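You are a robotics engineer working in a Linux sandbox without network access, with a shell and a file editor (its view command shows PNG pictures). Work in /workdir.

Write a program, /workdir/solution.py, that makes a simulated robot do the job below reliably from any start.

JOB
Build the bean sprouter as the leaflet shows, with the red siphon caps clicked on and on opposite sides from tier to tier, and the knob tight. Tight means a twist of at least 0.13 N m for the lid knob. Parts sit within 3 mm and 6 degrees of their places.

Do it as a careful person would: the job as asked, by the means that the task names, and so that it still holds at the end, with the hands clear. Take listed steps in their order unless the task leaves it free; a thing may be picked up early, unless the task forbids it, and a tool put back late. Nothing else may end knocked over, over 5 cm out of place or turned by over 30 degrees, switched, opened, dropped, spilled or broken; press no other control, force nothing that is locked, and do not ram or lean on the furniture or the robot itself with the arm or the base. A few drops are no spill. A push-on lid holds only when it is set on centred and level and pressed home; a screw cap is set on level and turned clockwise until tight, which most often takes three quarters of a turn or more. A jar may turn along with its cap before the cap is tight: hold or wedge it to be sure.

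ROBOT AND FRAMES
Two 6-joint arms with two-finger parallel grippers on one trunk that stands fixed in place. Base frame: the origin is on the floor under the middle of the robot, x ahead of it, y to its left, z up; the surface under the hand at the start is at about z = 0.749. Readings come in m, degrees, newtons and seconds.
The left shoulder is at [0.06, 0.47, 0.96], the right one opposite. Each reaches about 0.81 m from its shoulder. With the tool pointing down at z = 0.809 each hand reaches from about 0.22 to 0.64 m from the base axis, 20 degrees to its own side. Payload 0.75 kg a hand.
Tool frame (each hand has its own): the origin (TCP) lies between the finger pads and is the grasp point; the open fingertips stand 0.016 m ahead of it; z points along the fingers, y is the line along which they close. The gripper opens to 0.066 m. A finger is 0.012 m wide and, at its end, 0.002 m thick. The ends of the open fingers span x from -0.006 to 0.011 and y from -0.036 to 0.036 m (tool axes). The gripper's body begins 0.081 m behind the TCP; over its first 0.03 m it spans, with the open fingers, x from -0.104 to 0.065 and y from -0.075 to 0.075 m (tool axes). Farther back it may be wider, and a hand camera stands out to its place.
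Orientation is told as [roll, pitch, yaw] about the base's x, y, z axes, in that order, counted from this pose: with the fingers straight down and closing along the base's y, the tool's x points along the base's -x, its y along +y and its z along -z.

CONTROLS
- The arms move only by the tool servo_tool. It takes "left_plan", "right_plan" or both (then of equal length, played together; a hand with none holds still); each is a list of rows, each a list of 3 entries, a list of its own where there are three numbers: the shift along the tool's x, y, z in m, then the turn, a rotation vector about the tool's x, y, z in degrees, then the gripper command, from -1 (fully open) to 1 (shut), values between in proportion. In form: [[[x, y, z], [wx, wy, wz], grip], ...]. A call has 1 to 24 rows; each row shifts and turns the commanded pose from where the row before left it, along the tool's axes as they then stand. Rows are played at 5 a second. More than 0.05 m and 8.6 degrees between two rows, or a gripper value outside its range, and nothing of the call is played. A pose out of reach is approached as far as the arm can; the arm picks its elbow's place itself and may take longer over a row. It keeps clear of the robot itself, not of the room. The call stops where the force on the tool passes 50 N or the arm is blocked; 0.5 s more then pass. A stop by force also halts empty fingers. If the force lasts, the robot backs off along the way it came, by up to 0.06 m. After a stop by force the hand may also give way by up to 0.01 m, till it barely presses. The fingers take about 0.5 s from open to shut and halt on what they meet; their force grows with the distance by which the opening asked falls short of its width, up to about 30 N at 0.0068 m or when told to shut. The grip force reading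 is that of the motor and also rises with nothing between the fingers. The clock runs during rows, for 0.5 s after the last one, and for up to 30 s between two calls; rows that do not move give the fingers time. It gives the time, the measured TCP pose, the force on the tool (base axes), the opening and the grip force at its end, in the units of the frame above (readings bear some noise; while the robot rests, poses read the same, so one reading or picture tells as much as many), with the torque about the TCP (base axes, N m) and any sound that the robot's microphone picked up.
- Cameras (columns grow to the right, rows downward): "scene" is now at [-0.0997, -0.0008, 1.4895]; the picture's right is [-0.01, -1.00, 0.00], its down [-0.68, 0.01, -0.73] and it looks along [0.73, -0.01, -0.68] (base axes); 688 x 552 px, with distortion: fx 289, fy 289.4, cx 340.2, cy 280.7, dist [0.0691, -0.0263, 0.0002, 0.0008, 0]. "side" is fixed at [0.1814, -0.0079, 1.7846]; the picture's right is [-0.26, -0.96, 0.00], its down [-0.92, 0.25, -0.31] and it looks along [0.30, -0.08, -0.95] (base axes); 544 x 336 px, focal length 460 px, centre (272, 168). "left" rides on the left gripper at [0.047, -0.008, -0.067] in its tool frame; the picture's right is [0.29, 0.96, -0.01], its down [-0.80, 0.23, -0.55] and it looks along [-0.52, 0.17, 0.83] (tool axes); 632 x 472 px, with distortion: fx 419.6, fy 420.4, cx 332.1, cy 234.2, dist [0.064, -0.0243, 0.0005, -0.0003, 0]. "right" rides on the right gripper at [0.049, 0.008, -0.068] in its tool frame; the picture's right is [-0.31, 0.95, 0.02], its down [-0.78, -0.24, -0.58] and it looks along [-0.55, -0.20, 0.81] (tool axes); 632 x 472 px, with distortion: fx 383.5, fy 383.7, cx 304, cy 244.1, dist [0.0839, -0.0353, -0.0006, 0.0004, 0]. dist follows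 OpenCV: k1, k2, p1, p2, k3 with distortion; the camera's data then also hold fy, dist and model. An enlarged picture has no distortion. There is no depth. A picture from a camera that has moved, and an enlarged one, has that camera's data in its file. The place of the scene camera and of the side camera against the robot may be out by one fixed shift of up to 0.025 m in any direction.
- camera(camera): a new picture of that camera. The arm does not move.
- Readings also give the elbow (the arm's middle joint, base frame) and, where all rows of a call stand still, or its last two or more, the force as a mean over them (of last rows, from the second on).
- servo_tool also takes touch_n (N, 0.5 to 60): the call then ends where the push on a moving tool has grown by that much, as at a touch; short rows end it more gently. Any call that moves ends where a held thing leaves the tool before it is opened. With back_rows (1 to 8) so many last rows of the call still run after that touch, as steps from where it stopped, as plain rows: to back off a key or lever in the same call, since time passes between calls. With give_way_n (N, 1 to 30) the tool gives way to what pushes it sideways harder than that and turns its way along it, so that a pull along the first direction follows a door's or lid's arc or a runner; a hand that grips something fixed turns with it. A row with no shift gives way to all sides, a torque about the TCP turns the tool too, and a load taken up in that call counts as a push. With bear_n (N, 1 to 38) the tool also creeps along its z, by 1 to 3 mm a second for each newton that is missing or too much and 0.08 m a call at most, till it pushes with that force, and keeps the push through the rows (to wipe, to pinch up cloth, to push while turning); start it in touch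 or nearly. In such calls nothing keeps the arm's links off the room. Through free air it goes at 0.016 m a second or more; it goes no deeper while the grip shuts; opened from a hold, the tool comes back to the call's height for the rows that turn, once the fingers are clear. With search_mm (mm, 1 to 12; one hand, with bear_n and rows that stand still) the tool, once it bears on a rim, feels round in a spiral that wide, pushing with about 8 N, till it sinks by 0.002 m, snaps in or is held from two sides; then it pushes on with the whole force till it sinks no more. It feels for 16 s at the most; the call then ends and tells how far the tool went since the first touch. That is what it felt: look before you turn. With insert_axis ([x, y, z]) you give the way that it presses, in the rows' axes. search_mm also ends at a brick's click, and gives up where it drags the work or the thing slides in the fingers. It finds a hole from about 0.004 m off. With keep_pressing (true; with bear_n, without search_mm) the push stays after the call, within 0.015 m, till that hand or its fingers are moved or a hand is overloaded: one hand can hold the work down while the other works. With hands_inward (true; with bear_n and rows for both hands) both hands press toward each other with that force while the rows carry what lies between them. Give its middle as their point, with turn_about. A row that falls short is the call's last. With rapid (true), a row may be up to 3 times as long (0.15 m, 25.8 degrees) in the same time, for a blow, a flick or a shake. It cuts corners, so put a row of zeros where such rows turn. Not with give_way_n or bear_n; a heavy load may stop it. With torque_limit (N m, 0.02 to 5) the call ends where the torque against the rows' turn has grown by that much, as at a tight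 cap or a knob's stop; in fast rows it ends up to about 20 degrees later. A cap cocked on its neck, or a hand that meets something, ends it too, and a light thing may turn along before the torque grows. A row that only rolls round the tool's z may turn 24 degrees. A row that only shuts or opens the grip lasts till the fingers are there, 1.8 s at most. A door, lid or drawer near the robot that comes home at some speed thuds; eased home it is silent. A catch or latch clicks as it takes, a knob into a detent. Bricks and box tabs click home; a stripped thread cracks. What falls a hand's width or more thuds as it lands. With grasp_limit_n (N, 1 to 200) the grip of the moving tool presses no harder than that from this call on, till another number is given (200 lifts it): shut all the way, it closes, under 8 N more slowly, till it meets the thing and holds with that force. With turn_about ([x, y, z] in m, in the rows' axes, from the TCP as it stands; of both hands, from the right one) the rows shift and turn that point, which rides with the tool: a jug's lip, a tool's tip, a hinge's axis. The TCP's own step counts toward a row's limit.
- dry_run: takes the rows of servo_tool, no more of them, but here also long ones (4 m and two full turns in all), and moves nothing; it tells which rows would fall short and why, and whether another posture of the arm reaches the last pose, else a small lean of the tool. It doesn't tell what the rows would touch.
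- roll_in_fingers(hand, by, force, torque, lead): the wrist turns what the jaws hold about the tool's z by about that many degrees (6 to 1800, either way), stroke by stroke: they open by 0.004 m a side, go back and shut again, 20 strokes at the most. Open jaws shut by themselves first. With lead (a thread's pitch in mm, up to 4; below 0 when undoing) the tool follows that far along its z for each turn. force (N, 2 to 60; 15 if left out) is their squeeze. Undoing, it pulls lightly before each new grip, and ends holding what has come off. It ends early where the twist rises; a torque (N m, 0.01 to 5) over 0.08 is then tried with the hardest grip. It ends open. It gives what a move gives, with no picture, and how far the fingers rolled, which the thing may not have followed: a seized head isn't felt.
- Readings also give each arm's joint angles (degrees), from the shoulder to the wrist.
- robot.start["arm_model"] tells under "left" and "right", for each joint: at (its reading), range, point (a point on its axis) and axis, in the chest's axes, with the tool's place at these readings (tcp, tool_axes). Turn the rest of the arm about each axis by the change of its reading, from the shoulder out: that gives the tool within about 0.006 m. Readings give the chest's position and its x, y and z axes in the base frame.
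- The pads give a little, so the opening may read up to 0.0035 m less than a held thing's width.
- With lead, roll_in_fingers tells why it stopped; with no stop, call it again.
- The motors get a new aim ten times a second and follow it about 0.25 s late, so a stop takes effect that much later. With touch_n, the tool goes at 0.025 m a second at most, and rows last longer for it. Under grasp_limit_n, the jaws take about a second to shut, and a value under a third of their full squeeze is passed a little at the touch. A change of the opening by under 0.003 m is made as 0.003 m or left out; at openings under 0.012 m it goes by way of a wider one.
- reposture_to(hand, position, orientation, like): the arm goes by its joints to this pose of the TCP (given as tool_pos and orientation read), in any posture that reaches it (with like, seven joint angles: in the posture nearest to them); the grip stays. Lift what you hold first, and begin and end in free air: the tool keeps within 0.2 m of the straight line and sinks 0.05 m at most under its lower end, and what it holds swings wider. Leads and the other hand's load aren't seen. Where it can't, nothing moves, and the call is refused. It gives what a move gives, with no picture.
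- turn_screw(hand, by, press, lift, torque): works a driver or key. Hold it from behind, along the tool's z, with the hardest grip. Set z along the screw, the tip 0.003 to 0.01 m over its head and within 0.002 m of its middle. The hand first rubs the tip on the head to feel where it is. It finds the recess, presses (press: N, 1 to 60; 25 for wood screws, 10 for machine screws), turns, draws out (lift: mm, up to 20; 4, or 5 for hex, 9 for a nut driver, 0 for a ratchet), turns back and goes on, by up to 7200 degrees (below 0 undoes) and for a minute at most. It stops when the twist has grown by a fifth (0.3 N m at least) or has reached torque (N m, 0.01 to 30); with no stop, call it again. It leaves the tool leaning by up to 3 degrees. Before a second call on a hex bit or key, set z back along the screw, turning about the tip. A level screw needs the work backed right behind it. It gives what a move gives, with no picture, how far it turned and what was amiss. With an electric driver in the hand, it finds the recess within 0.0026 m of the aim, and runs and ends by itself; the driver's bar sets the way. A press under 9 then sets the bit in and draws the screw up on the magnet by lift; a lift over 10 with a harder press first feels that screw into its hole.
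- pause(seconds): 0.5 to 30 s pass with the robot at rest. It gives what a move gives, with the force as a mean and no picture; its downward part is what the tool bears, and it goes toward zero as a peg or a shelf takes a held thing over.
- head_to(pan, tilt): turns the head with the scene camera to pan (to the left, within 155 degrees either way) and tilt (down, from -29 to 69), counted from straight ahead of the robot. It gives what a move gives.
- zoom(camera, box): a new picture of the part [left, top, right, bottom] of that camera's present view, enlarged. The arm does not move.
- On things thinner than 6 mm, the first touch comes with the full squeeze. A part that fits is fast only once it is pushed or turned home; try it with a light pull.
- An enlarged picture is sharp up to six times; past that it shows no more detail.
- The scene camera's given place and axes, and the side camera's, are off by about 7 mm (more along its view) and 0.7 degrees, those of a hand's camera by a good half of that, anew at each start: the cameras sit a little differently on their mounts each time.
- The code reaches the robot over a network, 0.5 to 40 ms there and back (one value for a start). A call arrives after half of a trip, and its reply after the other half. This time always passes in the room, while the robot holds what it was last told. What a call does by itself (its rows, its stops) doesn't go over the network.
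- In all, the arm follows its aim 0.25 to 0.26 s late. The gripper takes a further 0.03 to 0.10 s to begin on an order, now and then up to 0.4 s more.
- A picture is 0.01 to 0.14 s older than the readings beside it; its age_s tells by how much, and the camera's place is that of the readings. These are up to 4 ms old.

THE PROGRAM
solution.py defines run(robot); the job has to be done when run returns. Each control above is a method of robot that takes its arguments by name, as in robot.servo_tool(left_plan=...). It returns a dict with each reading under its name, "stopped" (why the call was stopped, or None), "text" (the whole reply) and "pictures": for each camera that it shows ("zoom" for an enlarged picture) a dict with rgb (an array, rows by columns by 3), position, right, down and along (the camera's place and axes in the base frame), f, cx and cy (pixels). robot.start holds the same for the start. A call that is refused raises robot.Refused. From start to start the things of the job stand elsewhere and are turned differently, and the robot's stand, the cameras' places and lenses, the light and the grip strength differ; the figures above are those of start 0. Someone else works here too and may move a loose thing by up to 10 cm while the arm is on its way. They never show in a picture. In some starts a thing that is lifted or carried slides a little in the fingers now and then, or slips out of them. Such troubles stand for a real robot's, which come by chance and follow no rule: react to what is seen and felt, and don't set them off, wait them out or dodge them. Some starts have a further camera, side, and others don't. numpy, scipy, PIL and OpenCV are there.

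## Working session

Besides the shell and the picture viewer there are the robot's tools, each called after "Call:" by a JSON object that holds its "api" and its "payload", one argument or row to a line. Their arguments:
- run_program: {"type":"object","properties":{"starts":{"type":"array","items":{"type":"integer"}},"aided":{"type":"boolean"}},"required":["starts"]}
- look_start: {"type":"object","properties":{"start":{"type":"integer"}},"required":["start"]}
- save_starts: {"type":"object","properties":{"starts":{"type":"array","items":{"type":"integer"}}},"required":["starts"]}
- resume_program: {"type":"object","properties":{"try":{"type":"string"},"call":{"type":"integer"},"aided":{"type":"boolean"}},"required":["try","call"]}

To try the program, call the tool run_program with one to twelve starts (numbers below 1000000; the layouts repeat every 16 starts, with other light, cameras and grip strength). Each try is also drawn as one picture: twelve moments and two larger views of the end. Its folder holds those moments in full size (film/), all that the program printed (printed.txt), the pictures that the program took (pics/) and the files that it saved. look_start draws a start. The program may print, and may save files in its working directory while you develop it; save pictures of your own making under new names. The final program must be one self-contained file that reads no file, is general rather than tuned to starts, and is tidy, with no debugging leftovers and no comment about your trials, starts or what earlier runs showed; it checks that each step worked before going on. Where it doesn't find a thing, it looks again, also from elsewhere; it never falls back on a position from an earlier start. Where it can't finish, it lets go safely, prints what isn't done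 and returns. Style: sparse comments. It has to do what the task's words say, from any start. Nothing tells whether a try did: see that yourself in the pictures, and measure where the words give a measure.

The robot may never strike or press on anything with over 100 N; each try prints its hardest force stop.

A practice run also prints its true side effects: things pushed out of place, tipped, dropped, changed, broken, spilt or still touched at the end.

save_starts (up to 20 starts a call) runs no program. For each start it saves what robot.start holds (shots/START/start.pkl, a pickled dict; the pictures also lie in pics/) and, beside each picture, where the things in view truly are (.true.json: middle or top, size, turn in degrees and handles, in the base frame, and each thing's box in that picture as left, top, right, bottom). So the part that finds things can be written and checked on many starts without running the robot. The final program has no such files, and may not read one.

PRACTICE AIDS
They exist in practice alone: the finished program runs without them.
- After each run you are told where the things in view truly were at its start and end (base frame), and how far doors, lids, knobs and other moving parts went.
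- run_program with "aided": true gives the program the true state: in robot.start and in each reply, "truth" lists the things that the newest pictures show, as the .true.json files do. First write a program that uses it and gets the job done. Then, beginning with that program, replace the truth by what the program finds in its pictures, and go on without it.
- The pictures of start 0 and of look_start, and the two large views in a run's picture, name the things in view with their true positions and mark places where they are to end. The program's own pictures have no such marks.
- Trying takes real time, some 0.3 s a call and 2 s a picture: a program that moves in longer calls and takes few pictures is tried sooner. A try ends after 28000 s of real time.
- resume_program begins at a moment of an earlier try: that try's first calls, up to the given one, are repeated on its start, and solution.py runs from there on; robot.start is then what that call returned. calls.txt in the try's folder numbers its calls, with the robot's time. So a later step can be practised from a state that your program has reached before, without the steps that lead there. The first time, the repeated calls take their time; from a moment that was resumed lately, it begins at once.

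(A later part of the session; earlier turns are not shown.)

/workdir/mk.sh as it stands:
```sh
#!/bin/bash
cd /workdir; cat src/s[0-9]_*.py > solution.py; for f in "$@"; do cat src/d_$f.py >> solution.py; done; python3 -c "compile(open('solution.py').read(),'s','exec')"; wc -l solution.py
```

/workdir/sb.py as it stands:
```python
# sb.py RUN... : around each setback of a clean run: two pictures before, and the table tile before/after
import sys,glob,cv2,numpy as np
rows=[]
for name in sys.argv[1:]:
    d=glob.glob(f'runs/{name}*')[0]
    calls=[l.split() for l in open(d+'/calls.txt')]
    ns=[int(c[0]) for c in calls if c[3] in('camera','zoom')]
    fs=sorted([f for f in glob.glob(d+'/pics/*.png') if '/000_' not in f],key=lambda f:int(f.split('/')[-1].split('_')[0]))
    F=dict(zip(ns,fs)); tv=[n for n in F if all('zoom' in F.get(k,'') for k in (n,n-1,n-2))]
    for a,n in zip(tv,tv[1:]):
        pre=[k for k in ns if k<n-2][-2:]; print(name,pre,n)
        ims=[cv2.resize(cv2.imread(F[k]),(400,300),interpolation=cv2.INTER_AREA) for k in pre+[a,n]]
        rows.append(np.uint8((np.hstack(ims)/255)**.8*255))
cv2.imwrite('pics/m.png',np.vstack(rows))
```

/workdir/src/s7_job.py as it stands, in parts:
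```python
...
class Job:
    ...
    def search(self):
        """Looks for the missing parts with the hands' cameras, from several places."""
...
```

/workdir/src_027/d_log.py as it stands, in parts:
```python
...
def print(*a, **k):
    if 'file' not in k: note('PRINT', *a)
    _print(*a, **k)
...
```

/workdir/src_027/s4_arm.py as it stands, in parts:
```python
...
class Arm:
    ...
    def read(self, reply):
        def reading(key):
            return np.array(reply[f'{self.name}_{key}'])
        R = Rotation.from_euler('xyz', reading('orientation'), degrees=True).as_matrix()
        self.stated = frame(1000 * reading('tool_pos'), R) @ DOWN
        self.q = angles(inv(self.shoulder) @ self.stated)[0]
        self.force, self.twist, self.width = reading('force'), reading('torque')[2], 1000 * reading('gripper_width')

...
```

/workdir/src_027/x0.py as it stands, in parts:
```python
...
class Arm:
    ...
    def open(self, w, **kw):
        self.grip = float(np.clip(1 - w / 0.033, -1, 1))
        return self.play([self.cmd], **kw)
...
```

Call:
{"api": "resume_program", "payload": {
  "try": "027_start87",
  "call": 833,
  "aided": true
}}

```text
start 87: the program ran to its end; ended at 873 s after 70 calls; force stops 0; side effects: sprout knob is still touched; picture: runs/028_start87/film.png
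truly, at the start (base frame, m): sprouter basin middle [0.483, -0.13, 0.764], turned -23.0 degrees; seed tray middle [0.555, 0.225, 0.781], turned 27.0 degrees; seed divider middle [0.505, -0.275, 0.773], turned -56.0 degrees; seed tray middle [0.391, 0.1, 0.781], turned 73.0 degrees; seed divider middle [0.494, -0.326, 0.773], turned 89.0 degrees; seed tray middle [0.517, 0.047, 0.781], turned 68.0 degrees; seed divider middle [0.493, -0.376, 0.773], turned 110.0 degrees; water tank middle [0.39, 0.243, 0.781], turned -90.0 degrees; sprouter lid middle [0.343, -0.402, 0.776], turned 164.0 degrees; siphon cap middle [0.3, -0.258, 0.771], turned 46.0 degrees; siphon cap middle [0.299, -0.301, 0.771], turned 135.0 degrees; siphon cap middle [0.36, -0.266, 0.771], turned 85.0 degrees; siphon cap middle [0.375, -0.322, 0.771], turned -137.0 degrees; lid knob middle [0.497, -0.415, 0.771], turned -139.0 degrees; seed tray board middle [0.471, 0.151, 0.751], turned -95.0 degrees; fittings board middle [0.423, -0.351, 0.755], turned -91.0 degrees
truly, at the end (base frame, m): sprouter basin middle [0.332, -0.069, 0.764], turned -11.0 degrees; seed tray middle [0.331, -0.069, 0.835], turned -101.0 degrees; seed divider middle [0.329, -0.081, 0.869], turned -100.0 degrees; seed tray middle [0.33, -0.07, 0.869], turned 80.0 degrees; seed divider middle [0.33, -0.08, 0.801], turned 79.0 degrees; seed tray middle [0.331, -0.069, 0.801], turned 79.0 degrees; seed divider middle [0.333, -0.058, 0.835], turned 79.0 degrees; water tank middle [0.33, -0.07, 0.903], turned -101.0 degrees; sprouter lid middle [0.33, -0.07, 0.932], turned 169.0 degrees; siphon cap middle [0.325, -0.096, 0.9], turned 34.0 degrees; siphon cap middle [0.336, -0.043, 0.798], turned 152.0 degrees; siphon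 cap middle [0.326, -0.096, 0.832], turned 97.0 degrees; siphon cap middle [0.335, -0.044, 0.866], turned -117.0 degrees; lid knob middle [0.33, -0.07, 0.946], turned 65.0 degrees; kitchen scale tare button middle [0.403, 0.511, 0.76], slid to -0.0 (shut 0.0, open 0.002); seed tray board middle [0.471, 0.151, 0.751], turned -95.0 degrees
truly, parts that move: kitchen scale tare button slides from 0 (shut) to 2 (open) mm: -0 at the start, -0 to -0 on the way, -0 at the end
start width 26.7 Fz 4 twist 0.06 roll -41.0 knob-lid -106.0 dz 14.0 basin -11.0
pressed width 26.7 Fz 13 twist 0.04 roll -41.3 knob-lid -106.0 dz 14.0 basin -11.0
cw width 26.7 Fz 18 twist 0.17 roll -41.3 knob-lid -106.0 dz 14.0 basin -11.0
cw width 26.7 Fz 15 twist 0.21 roll -41.2 knob-lid -106.0 dz 14.0 basin -11.0
cw width 26.7 Fz 15 twist 0.20 roll -41.2 knob-lid -106.0 dz 14.0 basin -11.0
cw width 26.7 Fz 14 twist 0.29 roll -41.1 knob-lid -106.0 dz 14.0 basin -11.0
ccw width 26.7 Fz 15 twist 0.18 roll -41.1 knob-lid -106.0 dz 14.0 basin -11.0
ccw width 26.7 Fz 18 twist 0.01 roll -41.3 knob-lid -106.0 dz 14.0 basin -11.0
ccw width 26.7 Fz 13 twist -0.03 roll -42.0 knob-lid -106.0 dz 14.0 basin -11.0
ccw width 26.7 Fz 16 twist -0.08 roll -42.8 knob-lid -106.0 dz 14.0 basin -11.0
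ccw width 26.5 Fz 20 twist -0.05 roll -43.7 knob-lid -106.0 dz 14.0 basin -11.0
ccw width 26.5 Fz 11 twist -0.05 roll -44.6 knob-lid -106.0 dz 14.0 basin -11.0
ccw width 26.5 Fz 16 twist -0.16 roll -45.2 knob-lid -106.0 dz 14.0 basin -11.0
ccw width 26.5 Fz 16 twist -0.17 roll -45.8 knob-lid -106.0 dz 14.0 basin -11.0
ccw width 26.5 Fz 16 twist -0.26 roll -46.9 knob-lid -105.0 dz 14.0 basin -11.0
ccw width 26.5 Fz 14 twist -0.22 roll -47.4 knob-lid -106.0 dz 14.0 basin -11.0
ccw width 26.5 Fz 16 twist -0.27 roll -49.0 knob-lid -105.0 dz 14.0 basin -11.0
ccw width 26.5 Fz 17 twist -0.26 roll -49.5 knob-lid -106.0 dz 14.0 basin -11.0
ccw width 26.5 Fz 17 twist -0.27 roll -50.2 knob-lid -105.0 dz 14.0 basin -11.0
ccw width 26.5 Fz 15 twist -0.27 roll -51.1 knob-lid -105.0 dz 14.0 basin -11.0
ccw width 26.5 Fz 18 twist -0.24 roll -52.0 knob-lid -104.0 dz 14.0 basin -11.0
ccw width 26.5 Fz 15 twist -0.27 roll -52.9 knob-lid -104.0 dz 14.0 basin -11.0
```

```bash
cd /workdir && ./mk.sh && cmp solution.py solution_027_clean.py && echo same; df -h /workdir | tail -1
```

```text
1381 solution.py
same
/dev/vda        252G  7.1G   75G   9% /
```

Call:
{"api": "run_program", "payload": {
  "starts": [88,89,90,91,92,93,94,95,96,97,98,99]
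}}

```text
start 88: the program ran to its end; ended at 739 s after 696 calls; force stops 0; side effects: none; picture: runs/029_start88/film.png
truly, at the start (base frame, m): sprouter basin middle [0.531, 0.052, 0.782], turned 104.0 degrees; seed tray middle [0.387, 0.336, 0.801], turned 97.0 degrees; seed divider middle [0.587, -0.273, 0.792], turned -62.0 degrees; seed tray middle [0.558, 0.35, 0.801], turned -160.0 degrees; seed divider middle [0.605, -0.317, 0.792], turned 106.0 degrees; seed tray middle [0.584, 0.199, 0.801], turned 96.0 degrees; seed divider middle [0.587, -0.374, 0.792], turned -76.0 degrees; water tank middle [0.431, 0.183, 0.801], turned 9.0 degrees; sprouter lid middle [0.416, -0.393, 0.795], turned -63.0 degrees; siphon cap middle [0.443, -0.212, 0.789], turned -12.0 degrees; siphon cap middle [0.427, -0.284, 0.789], turned -132.0 degrees; siphon cap middle [0.481, -0.216, 0.789], turned 102.0 degrees; siphon cap middle [0.467, -0.297, 0.789], turned -162.0 degrees; lid knob middle [0.556, -0.434, 0.789], turned -58.0 degrees; seed tray board middle [0.487, 0.268, 0.768], turned -84.0 degrees; fittings board middle [0.526, -0.341, 0.773], turned -94.0 degrees
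truly, at the end (base frame, m): sprouter basin middle [0.402, -0.095, 0.782], turned 85.0 degrees; seed tray middle [0.402, -0.096, 0.897], turned 175.0 degrees; seed divider middle [0.39, -0.095, 0.86], turned -5.0 degrees; seed tray middle [0.402, -0.095, 0.823], turned 175.0 degrees; seed divider middle [0.414, -0.098, 0.897], turned 175.0 degrees; seed tray middle [0.402, -0.096, 0.86], turned -5.0 degrees; seed divider middle [0.415, -0.096, 0.823], turned -5.0 degrees; water tank middle [0.402, -0.096, 0.934], turned -6.0 degrees; sprouter lid middle [0.401, -0.097, 0.966], turned -6.0 degrees; siphon cap middle [0.43, -0.099, 0.931], turned -172.0 degrees; siphon cap middle [0.431, -0.098, 0.857], turned -120.0 degrees; siphon cap middle [0.373, -0.093, 0.82], turned 115.0 degrees; siphon cap middle [0.373, -0.094, 0.894], turned -144.0 degrees; lid knob middle [0.401, -0.097, 0.981], turned 159.0 degrees; kitchen scale tare button middle [0.392, 0.532, 0.776], slid to -0.0 (shut 0.0, open 0.002); kitchen scale middle [0.475, 0.592, 0.766], turned -86.0 degrees
truly, parts that move: kitchen scale tare button slides from 0 (shut) to 2 (open) mm: -0 at the start, -0 to -0 on the way, -0 at the end
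The sprouter is built.

start 89: the program ran to its end; ended at 735 s after 714 calls; force stops 0; side effects: none; picture: runs/029_start89/film.png
truly, at the start (base frame, m): sprouter basin middle [0.469, -0.155, 0.777], turned -163.0 degrees; seed tray middle [0.515, 0.222, 0.795], turned 166.0 degrees; seed divider middle [0.543, -0.307, 0.787], turned 112.0 degrees; seed tray middle [0.387, 0.234, 0.795], turned -112.0 degrees; seed divider middle [0.513, -0.372, 0.787], turned 123.0 degrees; seed tray middle [0.515, 0.082, 0.795], turned -56.0 degrees; seed divider middle [0.55, -0.404, 0.787], turned 112.0 degrees; water tank middle [0.38, -0.457, 0.794], turned -129.0 degrees; sprouter lid middle [0.371, 0.085, 0.79], turned 93.0 degrees; siphon cap middle [0.335, -0.311, 0.784], turned -55.0 degrees; siphon cap middle [0.369, -0.357, 0.784], turned -11.0 degrees; siphon cap middle [0.405, -0.309, 0.784], turned 82.0 degrees; siphon cap middle [0.4, -0.338, 0.784], turned -21.0 degrees; lid knob middle [0.521, -0.492, 0.784], turned 59.0 degrees; seed tray board middle [0.451, 0.163, 0.764], turned -99.0 degrees; fittings board middle [0.46, -0.404, 0.769], turned -83.0 degrees
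truly, at the end (base frame, m): sprouter basin middle [0.355, -0.074, 0.777], turned 173.0 degrees; seed tray middle [0.355, -0.074, 0.884], turned 170.0 degrees; seed divider middle [0.344, -0.072, 0.849], turned 171.0 degrees; seed tray middle [0.355, -0.074, 0.815], turned 172.0 degrees; seed divider middle [0.367, -0.075, 0.815], turned 172.0 degrees; seed tray middle [0.355, -0.074, 0.849], turned -9.0 degrees; seed divider middle [0.366, -0.076, 0.884], turned 170.0 degrees; water tank middle [0.355, -0.074, 0.918], turned -11.0 degrees; sprouter lid middle [0.355, -0.074, 0.948], turned 78.0 degrees; siphon cap middle [0.328, -0.07, 0.812], turned -43.0 degrees; siphon cap middle [0.381, -0.078, 0.846], turned 39.0 degrees; siphon cap middle [0.381, -0.079, 0.915], turned 104.0 degrees; siphon cap middle [0.328, -0.069, 0.881], turned 42.0 degrees; lid knob middle [0.355, -0.074, 0.962], turned 113.0 degrees; kitchen scale tare button middle [0.351, 0.463, 0.773], slid to -0.0 (shut 0.0, open 0.002); kitchen scale middle [0.437, 0.518, 0.763], turned -90.0 degrees
truly, parts that move: kitchen scale tare button slides from 0 (shut) to 2 (open) mm: -0 at the start, -0 to -0 on the way, -0 at the end
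The sprouter is built.

start 90: the program ran to its end; ended at 805 s after 801 calls; force stops 0; side effects: none; picture: runs/029_start90/film.png
truly, at the start (base frame, m): sprouter basin middle [0.398, 0.054, 0.773], turned 128.0 degrees; seed tray middle [0.303, -0.273, 0.79], turned -179.0 degrees; seed divider middle [0.412, -0.14, 0.782], turned 109.0 degrees; seed tray middle [0.314, 0.391, 0.792], turned 165.0 degrees; seed divider middle [0.435, -0.198, 0.782], turned 87.0 degrees; seed tray middle [0.471, 0.334, 0.792], turned -100.0 degrees; seed divider middle [0.438, -0.237, 0.782], turned 61.0 degrees; water tank middle [0.417, 0.215, 0.792], turned 176.0 degrees; sprouter lid middle [0.297, 0.239, 0.787], turned 86.0 degrees; siphon cap middle [0.268, -0.108, 0.779], turned 35.0 degrees; siphon cap middle [0.252, -0.189, 0.779], turned -89.0 degrees; siphon cap middle [0.304, -0.138, 0.779], turned -60.0 degrees; siphon cap middle [0.306, -0.191, 0.779], turned 130.0 degrees; lid knob middle [0.4, -0.29, 0.779], turned -168.0 degrees; fittings board middle [0.356, -0.214, 0.764], turned -89.0 degrees; seed tray board middle [0.38, 0.293, 0.761], turned -100.0 degrees
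truly, at the end (base frame, m): sprouter basin middle [0.285, -0.002, 0.773], turned 91.0 degrees; seed tray middle [0.285, -0.002, 0.81], turned -90.0 degrees; seed divider middle [0.285, 0.009, 0.878], turned 89.0 degrees; seed tray middle [0.284, -0.002, 0.844], turned 90.0 degrees; seed divider middle [0.284, -0.014, 0.844], turned 90.0 degrees; seed tray middle [0.284, -0.003, 0.878], turned -91.0 degrees; seed divider middle [0.286, 0.009, 0.81], turned 90.0 degrees; water tank middle [0.284, -0.003, 0.912], turned 89.0 degrees; sprouter lid middle [0.284, -0.003, 0.941], turned 88.0 degrees; siphon cap middle [0.285, 0.024, 0.909], turned 64.0 degrees; siphon cap middle [0.284, -0.029, 0.875], turned -76.0 degrees; siphon cap middle [0.285, 0.024, 0.841], turned -48.0 degrees; siphon cap middle [0.285, -0.029, 0.807], turned 137.0 degrees; lid knob middle [0.284, -0.003, 0.955], turned -80.0 degrees; kitchen scale tare button middle [0.253, 0.634, 0.769], slid to -0.0 (shut 0.0, open 0.002); porridge oats box middle [0.508, -0.603, 0.861], turned -28.0 degrees
truly, parts that move: kitchen scale tare button slides from 0 (shut) to 2 (open) mm: -0 at the start, -0 to -0 on the way, -0 at the end
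The sprouter is built.

start 91: the program ran to its end; ended at 758 s after 730 calls; force stops 0; side effects: none; picture: runs/029_start91/film.png
truly, at the start (base frame, m): sprouter basin middle [0.461, 0.086, 0.769], turned 45.0 degrees; seed tray middle [0.356, 0.299, 0.785], turned -72.0 degrees; seed divider middle [0.464, -0.182, 0.779], turned -119.0 degrees; seed tray middle [0.357, 0.468, 0.785], turned 4.0 degrees; seed divider middle [0.483, -0.238, 0.779], turned -117.0 degrees; seed tray middle [0.5, 0.297, 0.785], turned 172.0 degrees; seed divider middle [0.491, -0.293, 0.779], turned 74.0 degrees; water tank middle [0.485, 0.434, 0.785], turned 88.0 degrees; sprouter lid middle [0.335, -0.341, 0.781], turned 104.0 degrees; siphon cap middle [0.315, -0.175, 0.776], turned -7.0 degrees; siphon cap middle [0.314, -0.205, 0.776], turned 3.0 degrees; siphon cap middle [0.379, -0.159, 0.776], turned -169.0 degrees; siphon cap middle [0.373, -0.232, 0.776], turned 156.0 degrees; lid knob middle [0.501, -0.35, 0.776], turned -15.0 degrees; fittings board middle [0.415, -0.271, 0.76], turned -89.0 degrees; seed tray board middle [0.422, 0.385, 0.754], turned -90.0 degrees
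truly, at the end (base frame, m): sprouter basin middle [0.315, -0.034, 0.769], turned -3.0 degrees; seed tray middle [0.315, -0.034, 0.808], turned -94.0 degrees; seed divider middle [0.315, -0.022, 0.808], turned -94.0 degrees; seed tray middle [0.314, -0.035, 0.88], turned -95.0 degrees; seed divider middle [0.313, -0.046, 0.844], turned -94.0 degrees; seed tray middle [0.314, -0.035, 0.844], turned 86.0 degrees; seed divider middle [0.315, -0.023, 0.88], turned 85.0 degrees; water tank middle [0.314, -0.035, 0.916], turned 85.0 degrees; sprouter lid middle [0.315, -0.036, 0.947], turned 84.0 degrees; siphon cap middle [0.312, -0.063, 0.877], turned 3.0 degrees; siphon cap middle [0.313, -0.063, 0.805], turned 7.0 degrees; siphon cap middle [0.317, -0.007, 0.913], turned 124.0 degrees; siphon cap middle [0.316, -0.007, 0.841], turned -175.0 degrees; lid knob middle [0.315, -0.036, 0.962], turned 0.0 degrees; kitchen scale tare button middle [0.321, 0.594, 0.764], slid to -0.0 (shut 0.0, open 0.002); kitchen scale middle [0.406, 0.651, 0.753], turned -89.0 degrees
truly, parts that move: kitchen scale tare button slides from 0 (shut) to 2 (open) mm: -0 at the start, -0 to -0 on the way, -0 at the end
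The sprouter is built.

start 92: the program ran to its end; ended at 767 s after 758 calls; force stops 0; side effects: none; picture: runs/029_start92/film.png
truly, at the start (base frame, m): sprouter basin middle [0.434, 0.033, 0.773], turned 30.0 degrees; seed tray middle [0.316, -0.364, 0.791], turned -82.0 degrees; seed divider middle [0.437, -0.237, 0.783], turned -58.0 degrees; seed tray middle [0.386, 0.322, 0.793], turned -171.0 degrees; seed divider middle [0.429, -0.288, 0.783], turned 123.0 degrees; seed tray middle [0.54, 0.355, 0.793], turned 81.0 degrees; seed divider middle [0.432, -0.349, 0.783], turned 90.0 degrees; water tank middle [0.53, 0.204, 0.793], turned -72.0 degrees; sprouter lid middle [0.401, 0.192, 0.788], turned 102.0 degrees; siphon cap middle [0.237, -0.228, 0.78], turned -32.0 degrees; siphon cap middle [0.258, -0.267, 0.78], turned 123.0 degrees; siphon cap middle [0.31, -0.229, 0.78], turned 138.0 degrees; siphon cap middle [0.356, -0.255, 0.78], turned -36.0 degrees; lid knob middle [0.433, -0.404, 0.78], turned -10.0 degrees; fittings board middle [0.378, -0.317, 0.764], turned -85.0 degrees; seed tray board middle [0.465, 0.269, 0.761], turned -87.0 degrees
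truly, at the end (base frame, m): sprouter basin middle [0.298, -0.029, 0.773], turned -1.0 degrees; seed tray middle [0.298, -0.029, 0.848], turned -91.0 degrees; seed divider middle [0.298, -0.017, 0.848], turned -92.0 degrees; seed tray middle [0.298, -0.029, 0.883], turned 88.0 degrees; seed divider middle [0.298, -0.04, 0.883], turned 88.0 degrees; seed tray middle [0.298, -0.029, 0.812], turned 89.0 degrees; seed divider middle [0.299, -0.042, 0.812], turned 89.0 degrees; water tank middle [0.297, -0.029, 0.919], turned -92.0 degrees; sprouter lid middle [0.297, -0.029, 0.949], turned 87.0 degrees; siphon cap middle [0.296, -0.057, 0.916], turned -34.0 degrees; siphon cap middle [0.297, -0.057, 0.845], turned 138.0 degrees; siphon cap middle [0.299, -0.001, 0.881], turned 149.0 degrees; siphon cap middle [0.299, -0.002, 0.809], turned -16.0 degrees; lid knob middle [0.297, -0.029, 0.964], turned 155.0 degrees; kitchen scale tare button middle [0.402, 0.589, 0.769], slid to -0.0 (shut 0.0, open 0.002); porridge oats box middle [0.535, -0.647, 0.866], turned -57.0 degrees
truly, parts that move: kitchen scale tare button slides from 0 (shut) to 2 (open) mm: -0 at the start, -0 to -0 on the way, -0 at the end
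Setback: the seed tray does not sit in its place
The sprouter is built.

start 93: the program ran to its end; ended at 751 s after 721 calls; force stops 0; side effects: none; picture: runs/029_start93/film.png
truly, at the start (base frame, m): sprouter basin middle [0.43, -0.012, 0.777], turned 89.0 degrees; seed tray middle [0.478, 0.388, 0.794], turned -15.0 degrees; seed divider middle [0.451, -0.216, 0.786], turned 155.0 degrees; seed tray middle [0.307, 0.383, 0.794], turned 167.0 degrees; seed divider middle [0.48, -0.286, 0.786], turned 106.0 degrees; seed tray middle [0.468, 0.251, 0.794], turned 89.0 degrees; seed divider middle [0.475, -0.343, 0.786], turned -106.0 degrees; water tank middle [0.354, -0.392, 0.794], turned 89.0 degrees; sprouter lid middle [0.335, 0.241, 0.789], turned 17.0 degrees; siphon cap middle [0.295, -0.209, 0.784], turned -142.0 degrees; siphon cap middle [0.327, -0.266, 0.784], turned 137.0 degrees; siphon cap middle [0.348, -0.234, 0.784], turned 24.0 degrees; siphon cap middle [0.354, -0.28, 0.784], turned 101.0 degrees; lid knob middle [0.47, -0.388, 0.784], turned -112.0 degrees; fittings board middle [0.412, -0.31, 0.768], turned -81.0 degrees; seed tray board middle [0.406, 0.31, 0.764], turned -90.0 degrees
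truly, at the end (base frame, m): sprouter basin middle [0.29, -0.027, 0.777], turned 88.0 degrees; seed tray middle [0.29, -0.027, 0.814], turned -92.0 degrees; seed divider middle [0.29, -0.038, 0.849], turned -93.0 degrees; seed tray middle [0.29, -0.027, 0.883], turned -94.0 degrees; seed divider middle [0.291, -0.015, 0.883], turned 86.0 degrees; seed tray middle [0.29, -0.027, 0.849], turned 87.0 degrees; seed divider middle [0.291, -0.015, 0.814], turned -92.0 degrees; water tank middle [0.29, -0.027, 0.918], turned 85.0 degrees; sprouter lid middle [0.291, -0.027, 0.947], turned -5.0 degrees; siphon cap middle [0.289, -0.054, 0.811], turned -131.0 degrees; siphon cap middle [0.289, -0.054, 0.88], turned 101.0 degrees; siphon cap middle [0.292, -0.001, 0.846], turned 48.0 degrees; siphon cap middle [0.293, -0.001, 0.915], turned 123.0 degrees; lid knob middle [0.291, -0.027, 0.961], turned -19.0 degrees; kitchen scale tare button middle [0.278, 0.593, 0.773], slid to -0.0 (shut 0.0, open 0.002); kitchen scale middle [0.361, 0.652, 0.763], turned -87.0 degrees
truly, parts that move: kitchen scale tare button slides from 0 (shut) to 2 (open) mm: -0 at the start, -0 to -0 on the way, -0 at the end
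The sprouter is built.

start 94: the program ran to its end; ended at 833 s after 780 calls; force stops 0; side effects: none; picture: runs/029_start94/film.png
truly, at the start (base frame, m): sprouter basin middle [0.547, -0.011, 0.772], turned 46.0 degrees; seed tray middle [0.414, -0.349, 0.789], turned -116.0 degrees; seed divider middle [0.551, -0.214, 0.782], turned -101.0 degrees; seed tray middle [0.384, 0.343, 0.792], turned -146.0 degrees; seed divider middle [0.569, -0.283, 0.782], turned 88.0 degrees; seed tray middle [0.394, 0.18, 0.792], turned 7.0 degrees; seed divider middle [0.588, -0.32, 0.782], turned 73.0 degrees; water tank middle [0.548, 0.192, 0.792], turned -118.0 degrees; sprouter lid middle [0.535, 0.329, 0.787], turned -7.0 degrees; siphon cap middle [0.408, -0.202, 0.779], turned -47.0 degrees; siphon cap middle [0.39, -0.233, 0.779], turned -17.0 degrees; siphon cap middle [0.442, -0.218, 0.779], turned 146.0 degrees; siphon cap middle [0.448, -0.247, 0.779], turned -66.0 degrees; lid knob middle [0.554, -0.411, 0.779], turned -145.0 degrees; seed tray board middle [0.465, 0.268, 0.76], turned -89.0 degrees; fittings board middle [0.497, -0.308, 0.764], turned -92.0 degrees
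truly, at the end (base frame, m): sprouter basin middle [0.366, -0.059, 0.772], turned -4.0 degrees; seed tray middle [0.366, -0.06, 0.844], turned -94.0 degrees; seed divider middle [0.366, -0.071, 0.81], turned -94.0 degrees; seed tray middle [0.366, -0.059, 0.81], turned 86.0 degrees; seed divider middle [0.367, -0.048, 0.844], turned 86.0 degrees; seed tray middle [0.366, -0.06, 0.879], turned 86.0 degrees; seed divider middle [0.365, -0.072, 0.879], turned 86.0 degrees; water tank middle [0.366, -0.061, 0.913], turned -95.0 degrees; sprouter lid middle [0.366, -0.061, 0.943], turned -96.0 degrees; siphon cap middle [0.364, -0.087, 0.911], turned -37.0 degrees; siphon cap middle [0.368, -0.033, 0.807], turned -7.0 degrees; siphon cap middle [0.368, -0.034, 0.876], turned 164.0 degrees; siphon cap middle [0.364, -0.087, 0.841], turned -61.0 degrees; lid knob middle [0.366, -0.061, 0.957], turned -50.0 degrees; kitchen scale tare button middle [0.363, 0.53, 0.768], slid to -0.0 (shut 0.0, open 0.002); kitchen scale middle [0.445, 0.59, 0.758], turned -86.0 degrees
truly, parts that move: kitchen scale tare button slides from 0 (shut) to 2 (open) mm: -0 at the start, -0 to -0 on the way, -0 at the end
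The sprouter is built.

start 95: the program ran to its end; ended at 827 s after 816 calls; force stops 0; side effects: none; picture: runs/029_start95/film.png
truly, at the start (base frame, m): sprouter basin middle [0.454, -0.054, 0.777], turned 9.0 degrees; seed tray middle [0.385, 0.127, 0.796], turned 90.0 degrees; seed divider middle [0.503, -0.175, 0.786], turned 64.0 degrees; seed tray middle [0.356, 0.273, 0.796], turned -163.0 degrees; seed divider middle [0.524, -0.224, 0.786], turned 97.0 degrees; seed tray middle [0.502, 0.293, 0.796], turned 160.0 degrees; seed divider middle [0.53, -0.272, 0.786], turned 83.0 degrees; water tank middle [0.516, 0.149, 0.796], turned -156.0 degrees; sprouter lid middle [0.383, -0.322, 0.788], turned 177.0 degrees; siphon cap middle [0.356, -0.163, 0.783], turned 156.0 degrees; siphon cap middle [0.357, -0.232, 0.783], turned 128.0 degrees; siphon cap middle [0.403, -0.142, 0.783], turned -70.0 degrees; siphon cap middle [0.413, -0.201, 0.783], turned 159.0 degrees; lid knob middle [0.498, -0.342, 0.783], turned -89.0 degrees; seed tray board middle [0.44, 0.218, 0.765], turned -79.0 degrees; fittings board middle [0.458, -0.259, 0.768], turned -83.0 degrees
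truly, at the end (base frame, m): sprouter basin middle [0.344, -0.049, 0.777], turned -15.0 degrees; seed tray middle [0.344, -0.05, 0.813], turned -105.0 degrees; seed divider middle [0.346, -0.038, 0.813], turned 75.0 degrees; seed tray middle [0.343, -0.05, 0.88], turned -106.0 degrees; seed divider middle [0.34, -0.06, 0.846], turned 75.0 degrees; seed tray middle [0.343, -0.05, 0.846], turned 75.0 degrees; seed divider middle [0.345, -0.039, 0.88], turned 74.0 degrees; water tank middle [0.342, -0.05, 0.913], turned 74.0 degrees; sprouter lid middle [0.342, -0.05, 0.942], turned 164.0 degrees; siphon cap middle [0.35, -0.025, 0.911], turned 160.0 degrees; siphon cap middle [0.35, -0.025, 0.844], turned 126.0 degrees; siphon cap middle [0.337, -0.075, 0.81], turned -73.0 degrees; siphon cap middle [0.336, -0.075, 0.877], turned 146.0 degrees; lid knob middle [0.342, -0.05, 0.955], turned -105.0 degrees; kitchen scale tare button middle [0.347, 0.591, 0.773], slid to -0.0 (shut 0.0, open 0.002); kitchen scale middle [0.432, 0.648, 0.763], turned -89.0 degrees
truly, parts that move: kitchen scale tare button slides from 0 (shut) to 2 (open) mm: -0 at the start, -0 to -0 on the way, -0 at the end
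The sprouter is built.

start 96: the program ran to its end; ended at 776 s after 738 calls; force stops 0; side effects: none; picture: runs/029_start96/film.png
truly, at the start (base frame, m): sprouter basin middle [0.501, -0.119, 0.772], turned 106.0 degrees; seed tray middle [0.527, 0.276, 0.788], turned 31.0 degrees; seed divider middle [0.575, -0.252, 0.781], turned 95.0 degrees; seed tray middle [0.521, 0.121, 0.788], turned 91.0 degrees; seed divider middle [0.572, -0.319, 0.781], turned 103.0 degrees; seed tray middle [0.392, 0.121, 0.788], turned 176.0 degrees; seed divider middle [0.594, -0.377, 0.781], turned -128.0 degrees; water tank middle [0.445, -0.449, 0.789], turned -90.0 degrees; sprouter lid middle [0.371, 0.252, 0.783], turned -100.0 degrees; siphon cap middle [0.363, -0.284, 0.778], turned 17.0 degrees; siphon cap middle [0.392, -0.323, 0.778], turned -41.0 degrees; siphon cap middle [0.425, -0.274, 0.778], turned -115.0 degrees; siphon cap middle [0.437, -0.325, 0.778], turned 171.0 degrees; lid knob middle [0.562, -0.429, 0.778], turned 116.0 degrees; seed tray board middle [0.455, 0.195, 0.758], turned -96.0 degrees; fittings board middle [0.507, -0.362, 0.763], turned -77.0 degrees
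truly, at the end (base frame, m): sprouter basin middle [0.36, -0.065, 0.772], turned 86.0 degrees; seed tray middle [0.36, -0.065, 0.844], turned -95.0 degrees; seed divider middle [0.358, -0.078, 0.878], turned 85.0 degrees; seed tray middle [0.36, -0.065, 0.809], turned 86.0 degrees; seed divider middle [0.361, -0.053, 0.844], turned 85.0 degrees; seed tray middle [0.359, -0.066, 0.878], turned 85.0 degrees; seed divider middle [0.36, -0.076, 0.809], turned -94.0 degrees; water tank middle [0.359, -0.066, 0.913], turned -95.0 degrees; sprouter lid middle [0.359, -0.066, 0.942], turned -96.0 degrees; siphon cap middle [0.357, -0.093, 0.91], turned 36.0 degrees; siphon cap middle [0.362, -0.038, 0.806], turned -15.0 degrees; siphon cap middle [0.362, -0.039, 0.876], turned -92.0 degrees; siphon cap middle [0.357, -0.092, 0.841], turned -164.0 degrees; lid knob middle [0.359, -0.066, 0.956], turned 90.0 degrees; kitchen scale tare button middle [0.326, 0.412, 0.768], slid to -0.0 (shut 0.0, open 0.002); kitchen scale middle [0.396, 0.487, 0.758], turned -75.0 degrees
truly, parts that move: kitchen scale tare button slides from 0 (shut) to 2 (open) mm: -0 at the start, -0 to -0 on the way, -0 at the end
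The sprouter is built.

start 97: the program ran to its end; ended at 803 s after 778 calls; force stops 0; side effects: none; picture: runs/029_start97/film.png
truly, at the start (base frame, m): sprouter basin middle [0.448, -0.24, 0.77], turned 1.0 degrees; seed tray middle [0.418, 0.076, 0.789], turned -33.0 degrees; seed divider middle [0.512, -0.352, 0.779], turned -94.0 degrees; seed tray middle [0.43, 0.224, 0.789], turned -61.0 degrees; seed divider middle [0.527, -0.397, 0.779], turned 76.0 degrees; seed tray middle [0.596, 0.183, 0.789], turned -34.0 degrees; seed divider middle [0.509, -0.449, 0.779], turned 77.0 degrees; water tank middle [0.583, 0.03, 0.789], turned -104.0 degrees; sprouter lid middle [0.418, -0.5, 0.782], turned 159.0 degrees; siphon cap middle [0.324, -0.363, 0.777], turned -21.0 degrees; siphon cap middle [0.363, -0.391, 0.777], turned 33.0 degrees; siphon cap middle [0.387, -0.356, 0.777], turned 151.0 degrees; siphon cap middle [0.411, -0.393, 0.777], turned -73.0 degrees; lid knob middle [0.496, -0.532, 0.777], turned -26.0 degrees; fittings board middle [0.458, -0.45, 0.762], turned -84.0 degrees; seed tray board middle [0.511, 0.134, 0.759], turned -98.0 degrees
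truly, at the end (base frame, m): sprouter basin middle [0.363, -0.078, 0.77], turned -2.0 degrees; seed tray middle [0.362, -0.078, 0.874], turned 86.0 degrees; seed divider middle [0.363, -0.067, 0.84], turned -93.0 degrees; seed tray middle [0.362, -0.078, 0.807], turned 87.0 degrees; seed divider middle [0.362, -0.089, 0.807], turned 88.0 degrees; seed tray middle [0.362, -0.078, 0.84], turned -93.0 degrees; seed divider middle [0.361, -0.089, 0.874], turned 86.0 degrees; water tank middle [0.362, -0.078, 0.907], turned -94.0 degrees; sprouter lid middle [0.362, -0.079, 0.936], turned 175.0 degrees; siphon cap middle [0.364, -0.052, 0.804], turned 12.0 degrees; siphon cap middle [0.364, -0.052, 0.871], turned 72.0 degrees; siphon cap middle [0.36, -0.104, 0.904], turned 163.0 degrees; siphon cap middle [0.361, -0.104, 0.837], turned -40.0 degrees; lid knob middle [0.362, -0.079, 0.949], turned -139.0 degrees; kitchen scale tare button middle [0.437, 0.459, 0.767], slid to -0.0 (shut 0.0, open 0.002); fittings board middle [0.458, -0.45, 0.762], turned -84.0 degrees
truly, parts that move: kitchen scale tare button slides from 0 (shut) to 2 (open) mm: -0 at the start, -0 to -0 on the way, -0 at the end
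Setback: the seed tray is not where it was
The sprouter is built.

start 98: the program ran to its end; ended at 831 s after 809 calls; force stops 0; side effects: none; picture: runs/029_start98/film.png
truly, at the start (base frame, m): sprouter basin middle [0.426, -0.062, 0.765], turned 164.0 degrees; seed tray middle [0.333, 0.175, 0.783], turned 70.0 degrees; seed divider middle [0.475, -0.224, 0.775], turned 86.0 degrees; seed tray middle [0.477, 0.322, 0.783], turned 158.0 degrees; seed divider middle [0.447, -0.279, 0.775], turned -52.0 degrees; seed tray middle [0.325, 0.323, 0.783], turned 98.0 degrees; seed divider middle [0.456, -0.353, 0.775], turned 89.0 degrees; water tank middle [0.485, 0.185, 0.783], turned -18.0 degrees; sprouter lid middle [0.326, -0.364, 0.778], turned 75.0 degrees; siphon cap middle [0.302, -0.17, 0.772], turned -86.0 degrees; siphon cap middle [0.288, -0.255, 0.772], turned -53.0 degrees; siphon cap middle [0.352, -0.178, 0.772], turned 95.0 degrees; siphon cap middle [0.37, -0.222, 0.772], turned -52.0 degrees; lid knob middle [0.46, -0.402, 0.772], turned 78.0 degrees; seed tray board middle [0.409, 0.248, 0.751], turned -97.0 degrees; fittings board middle [0.395, -0.3, 0.756], turned -94.0 degrees
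truly, at the end (base frame, m): sprouter basin middle [0.311, -0.027, 0.765], turned 178.0 degrees; seed tray middle [0.311, -0.027, 0.805], turned 88.0 degrees; seed divider middle [0.311, -0.039, 0.805], turned 88.0 degrees; seed tray middle [0.311, -0.027, 0.877], turned 86.0 degrees; seed divider middle [0.31, -0.039, 0.877], turned -94.0 degrees; seed tray middle [0.311, -0.027, 0.841], turned -93.0 degrees; seed divider middle [0.312, -0.014, 0.841], turned 87.0 degrees; water tank middle [0.311, -0.027, 0.914], turned -94.0 degrees; sprouter lid middle [0.311, -0.027, 0.944], turned 85.0 degrees; siphon cap middle [0.313, 0.001, 0.874], turned -82.0 degrees; siphon cap middle [0.31, -0.055, 0.838], turned -48.0 degrees; siphon cap middle [0.309, -0.055, 0.911], turned 100.0 degrees; siphon cap middle [0.312, 0.001, 0.802], turned -16.0 degrees; lid knob middle [0.311, -0.027, 0.959], turned 104.0 degrees; kitchen scale tare button middle [0.332, 0.543, 0.76], slid to -0.0 (shut 0.0, open 0.002); kitchen scale middle [0.42, 0.594, 0.75], turned -92.0 degrees
truly, parts that move: kitchen scale tare button slides from 0 (shut) to 2 (open) mm: -0 at the start, -0 to -0 on the way, -0 at the end
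The sprouter is built.

start 99: the program ran to its end; ended at 743 s after 710 calls; force stops 0; side effects: none; picture: runs/029_start99/film.png
truly, at the start (base frame, m): sprouter basin middle [0.507, -0.047, 0.764], turned -14.0 degrees; seed tray middle [0.531, 0.324, 0.782], turned 38.0 degrees; seed divider middle [0.514, -0.258, 0.773], turned 103.0 degrees; seed tray middle [0.377, 0.33, 0.782], turned 169.0 degrees; seed divider middle [0.503, -0.302, 0.773], turned 116.0 degrees; seed tray middle [0.499, 0.175, 0.782], turned 76.0 degrees; seed divider middle [0.493, -0.335, 0.773], turned 99.0 degrees; water tank middle [0.369, 0.197, 0.782], turned -9.0 degrees; sprouter lid middle [0.328, -0.394, 0.775], turned -86.0 degrees; siphon cap middle [0.346, -0.21, 0.77], turned -83.0 degrees; siphon cap middle [0.311, -0.289, 0.77], turned 73.0 degrees; siphon cap middle [0.384, -0.205, 0.77], turned -58.0 degrees; siphon cap middle [0.385, -0.256, 0.77], turned -119.0 degrees; lid knob middle [0.475, -0.433, 0.77], turned -171.0 degrees; seed tray board middle [0.447, 0.265, 0.751], turned -98.0 degrees; fittings board middle [0.425, -0.331, 0.755], turned -95.0 degrees
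truly, at the end (base frame, m): sprouter basin middle [0.316, -0.034, 0.764], turned -91.0 degrees; seed tray middle [0.317, -0.033, 0.835], turned -92.0 degrees; seed divider middle [0.315, -0.044, 0.801], turned 89.0 degrees; seed tray middle [0.316, -0.033, 0.801], turned 89.0 degrees; seed divider middle [0.316, -0.021, 0.835], turned 88.0 degrees; seed tray middle [0.317, -0.032, 0.87], turned 88.0 degrees; seed divider middle [0.316, -0.044, 0.87], turned 88.0 degrees; water tank middle [0.317, -0.032, 0.904], turned -93.0 degrees; sprouter lid middle [0.317, -0.032, 0.933], turned -3.0 degrees; siphon cap middle [0.315, -0.059, 0.901], turned -69.0 degrees; siphon cap middle [0.316, -0.059, 0.832], turned 95.0 degrees; siphon cap middle [0.318, -0.006, 0.867], turned -33.0 degrees; siphon cap middle [0.317, -0.006, 0.798], turned -98.0 degrees; lid knob middle [0.317, -0.032, 0.947], turned -13.0 degrees; kitchen scale tare button middle [0.37, 0.549, 0.76], slid to -0.0 (shut 0.0, open 0.002); kitchen scale middle [0.458, 0.601, 0.75], turned -92.0 degrees
truly, parts that move: kitchen scale tare button slides from 0 (shut) to 2 (open) mm: -0 at the start, -0 to -0 on the way, -0 at the end
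Setback: the basin is not where it was
The sprouter is built.
```

```bash
cd /workdir; python3 sb.py 027_start80 027_start84 029_start92 029_start97 029_start99; python3 -c "
import cv2; cv2.imwrite('pics/m.png',cv2.resize(cv2.imread('pics/m.png'),None,fx=.8,fy=.8,interpolation=cv2.INTER_AREA))"
cat > rel.py <<'EOF'
import re,glob,sys,numpy as np
for d in sorted(sum([glob.glob(f'runs/{a}*') for a in sys.argv[1:]],[])):
    L=open(d+'/log.txt').read().split('\n')
    def last(p):
        l=[x for x in L if re.search(p,x) and 'true-est' in x][-1]
        return np.array([*map(float,re.search(r'true-est \[([^]]*)\]',l)[1].split()),float(re.search(r'yaw (\S+)',l)[1])]), re.search(r'q\S+ s\S+',l)[0]
    (b,qb),(l,ql)=last('scene basin q'),last('scene lid q'); print(d[5:],(l-b).round(1),qb,ql)
EOF
python3 rel.py 021 026
```

```text
027_start80 [161, 185] 191
027_start84 [484, 488] 494
029_start92 [91, 92] 98
029_start97 [60, 64] 70
029_start99 [28, 33] 39
021_start48 [ 1.   0.2 -3.1 -0.1] q1.00 s0.34 q0.98 s0.77
021_start49 [ 0.8  0.8 -1.7 -0.1] q1.00 s0.36 q1.00 s0.77
021_start50 [ 0.3  0.1 -1.4 -0.4] q1.00 s0.34 q1.00 s0.77
021_start51 [ 0.2  0.2 -1.8 -0.3] q0.97 s0.33 q1.00 s0.77
021_start52 [ 0.  -0.5 -3.  -0.1] q1.00 s0.35 q1.00 s0.77
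021_start53 [-2.7 -2.  -1.7  0.3] q1.00 s0.34 q0.53 s0.77
021_start54 [-0.5 -0.1 -2.8  0.5] q1.00 s0.34 q1.00 s0.77
021_start55 [ 0.1  1.1 -1.5 -0.1] q0.94 s0.34 q1.00 s0.77
026_start66 [ 0.5  0.7 -1.5 -0.1] q1.00 s0.33 q1.00 s0.77
026_start69 [ 0.8 -0.4 -3.   0. ] q1.00 s0.35 q1.00 s0.77
026_start73 [-0.1 -0.8 -1.6 -0.4] q1.00 s0.34 q1.00 s0.77
```

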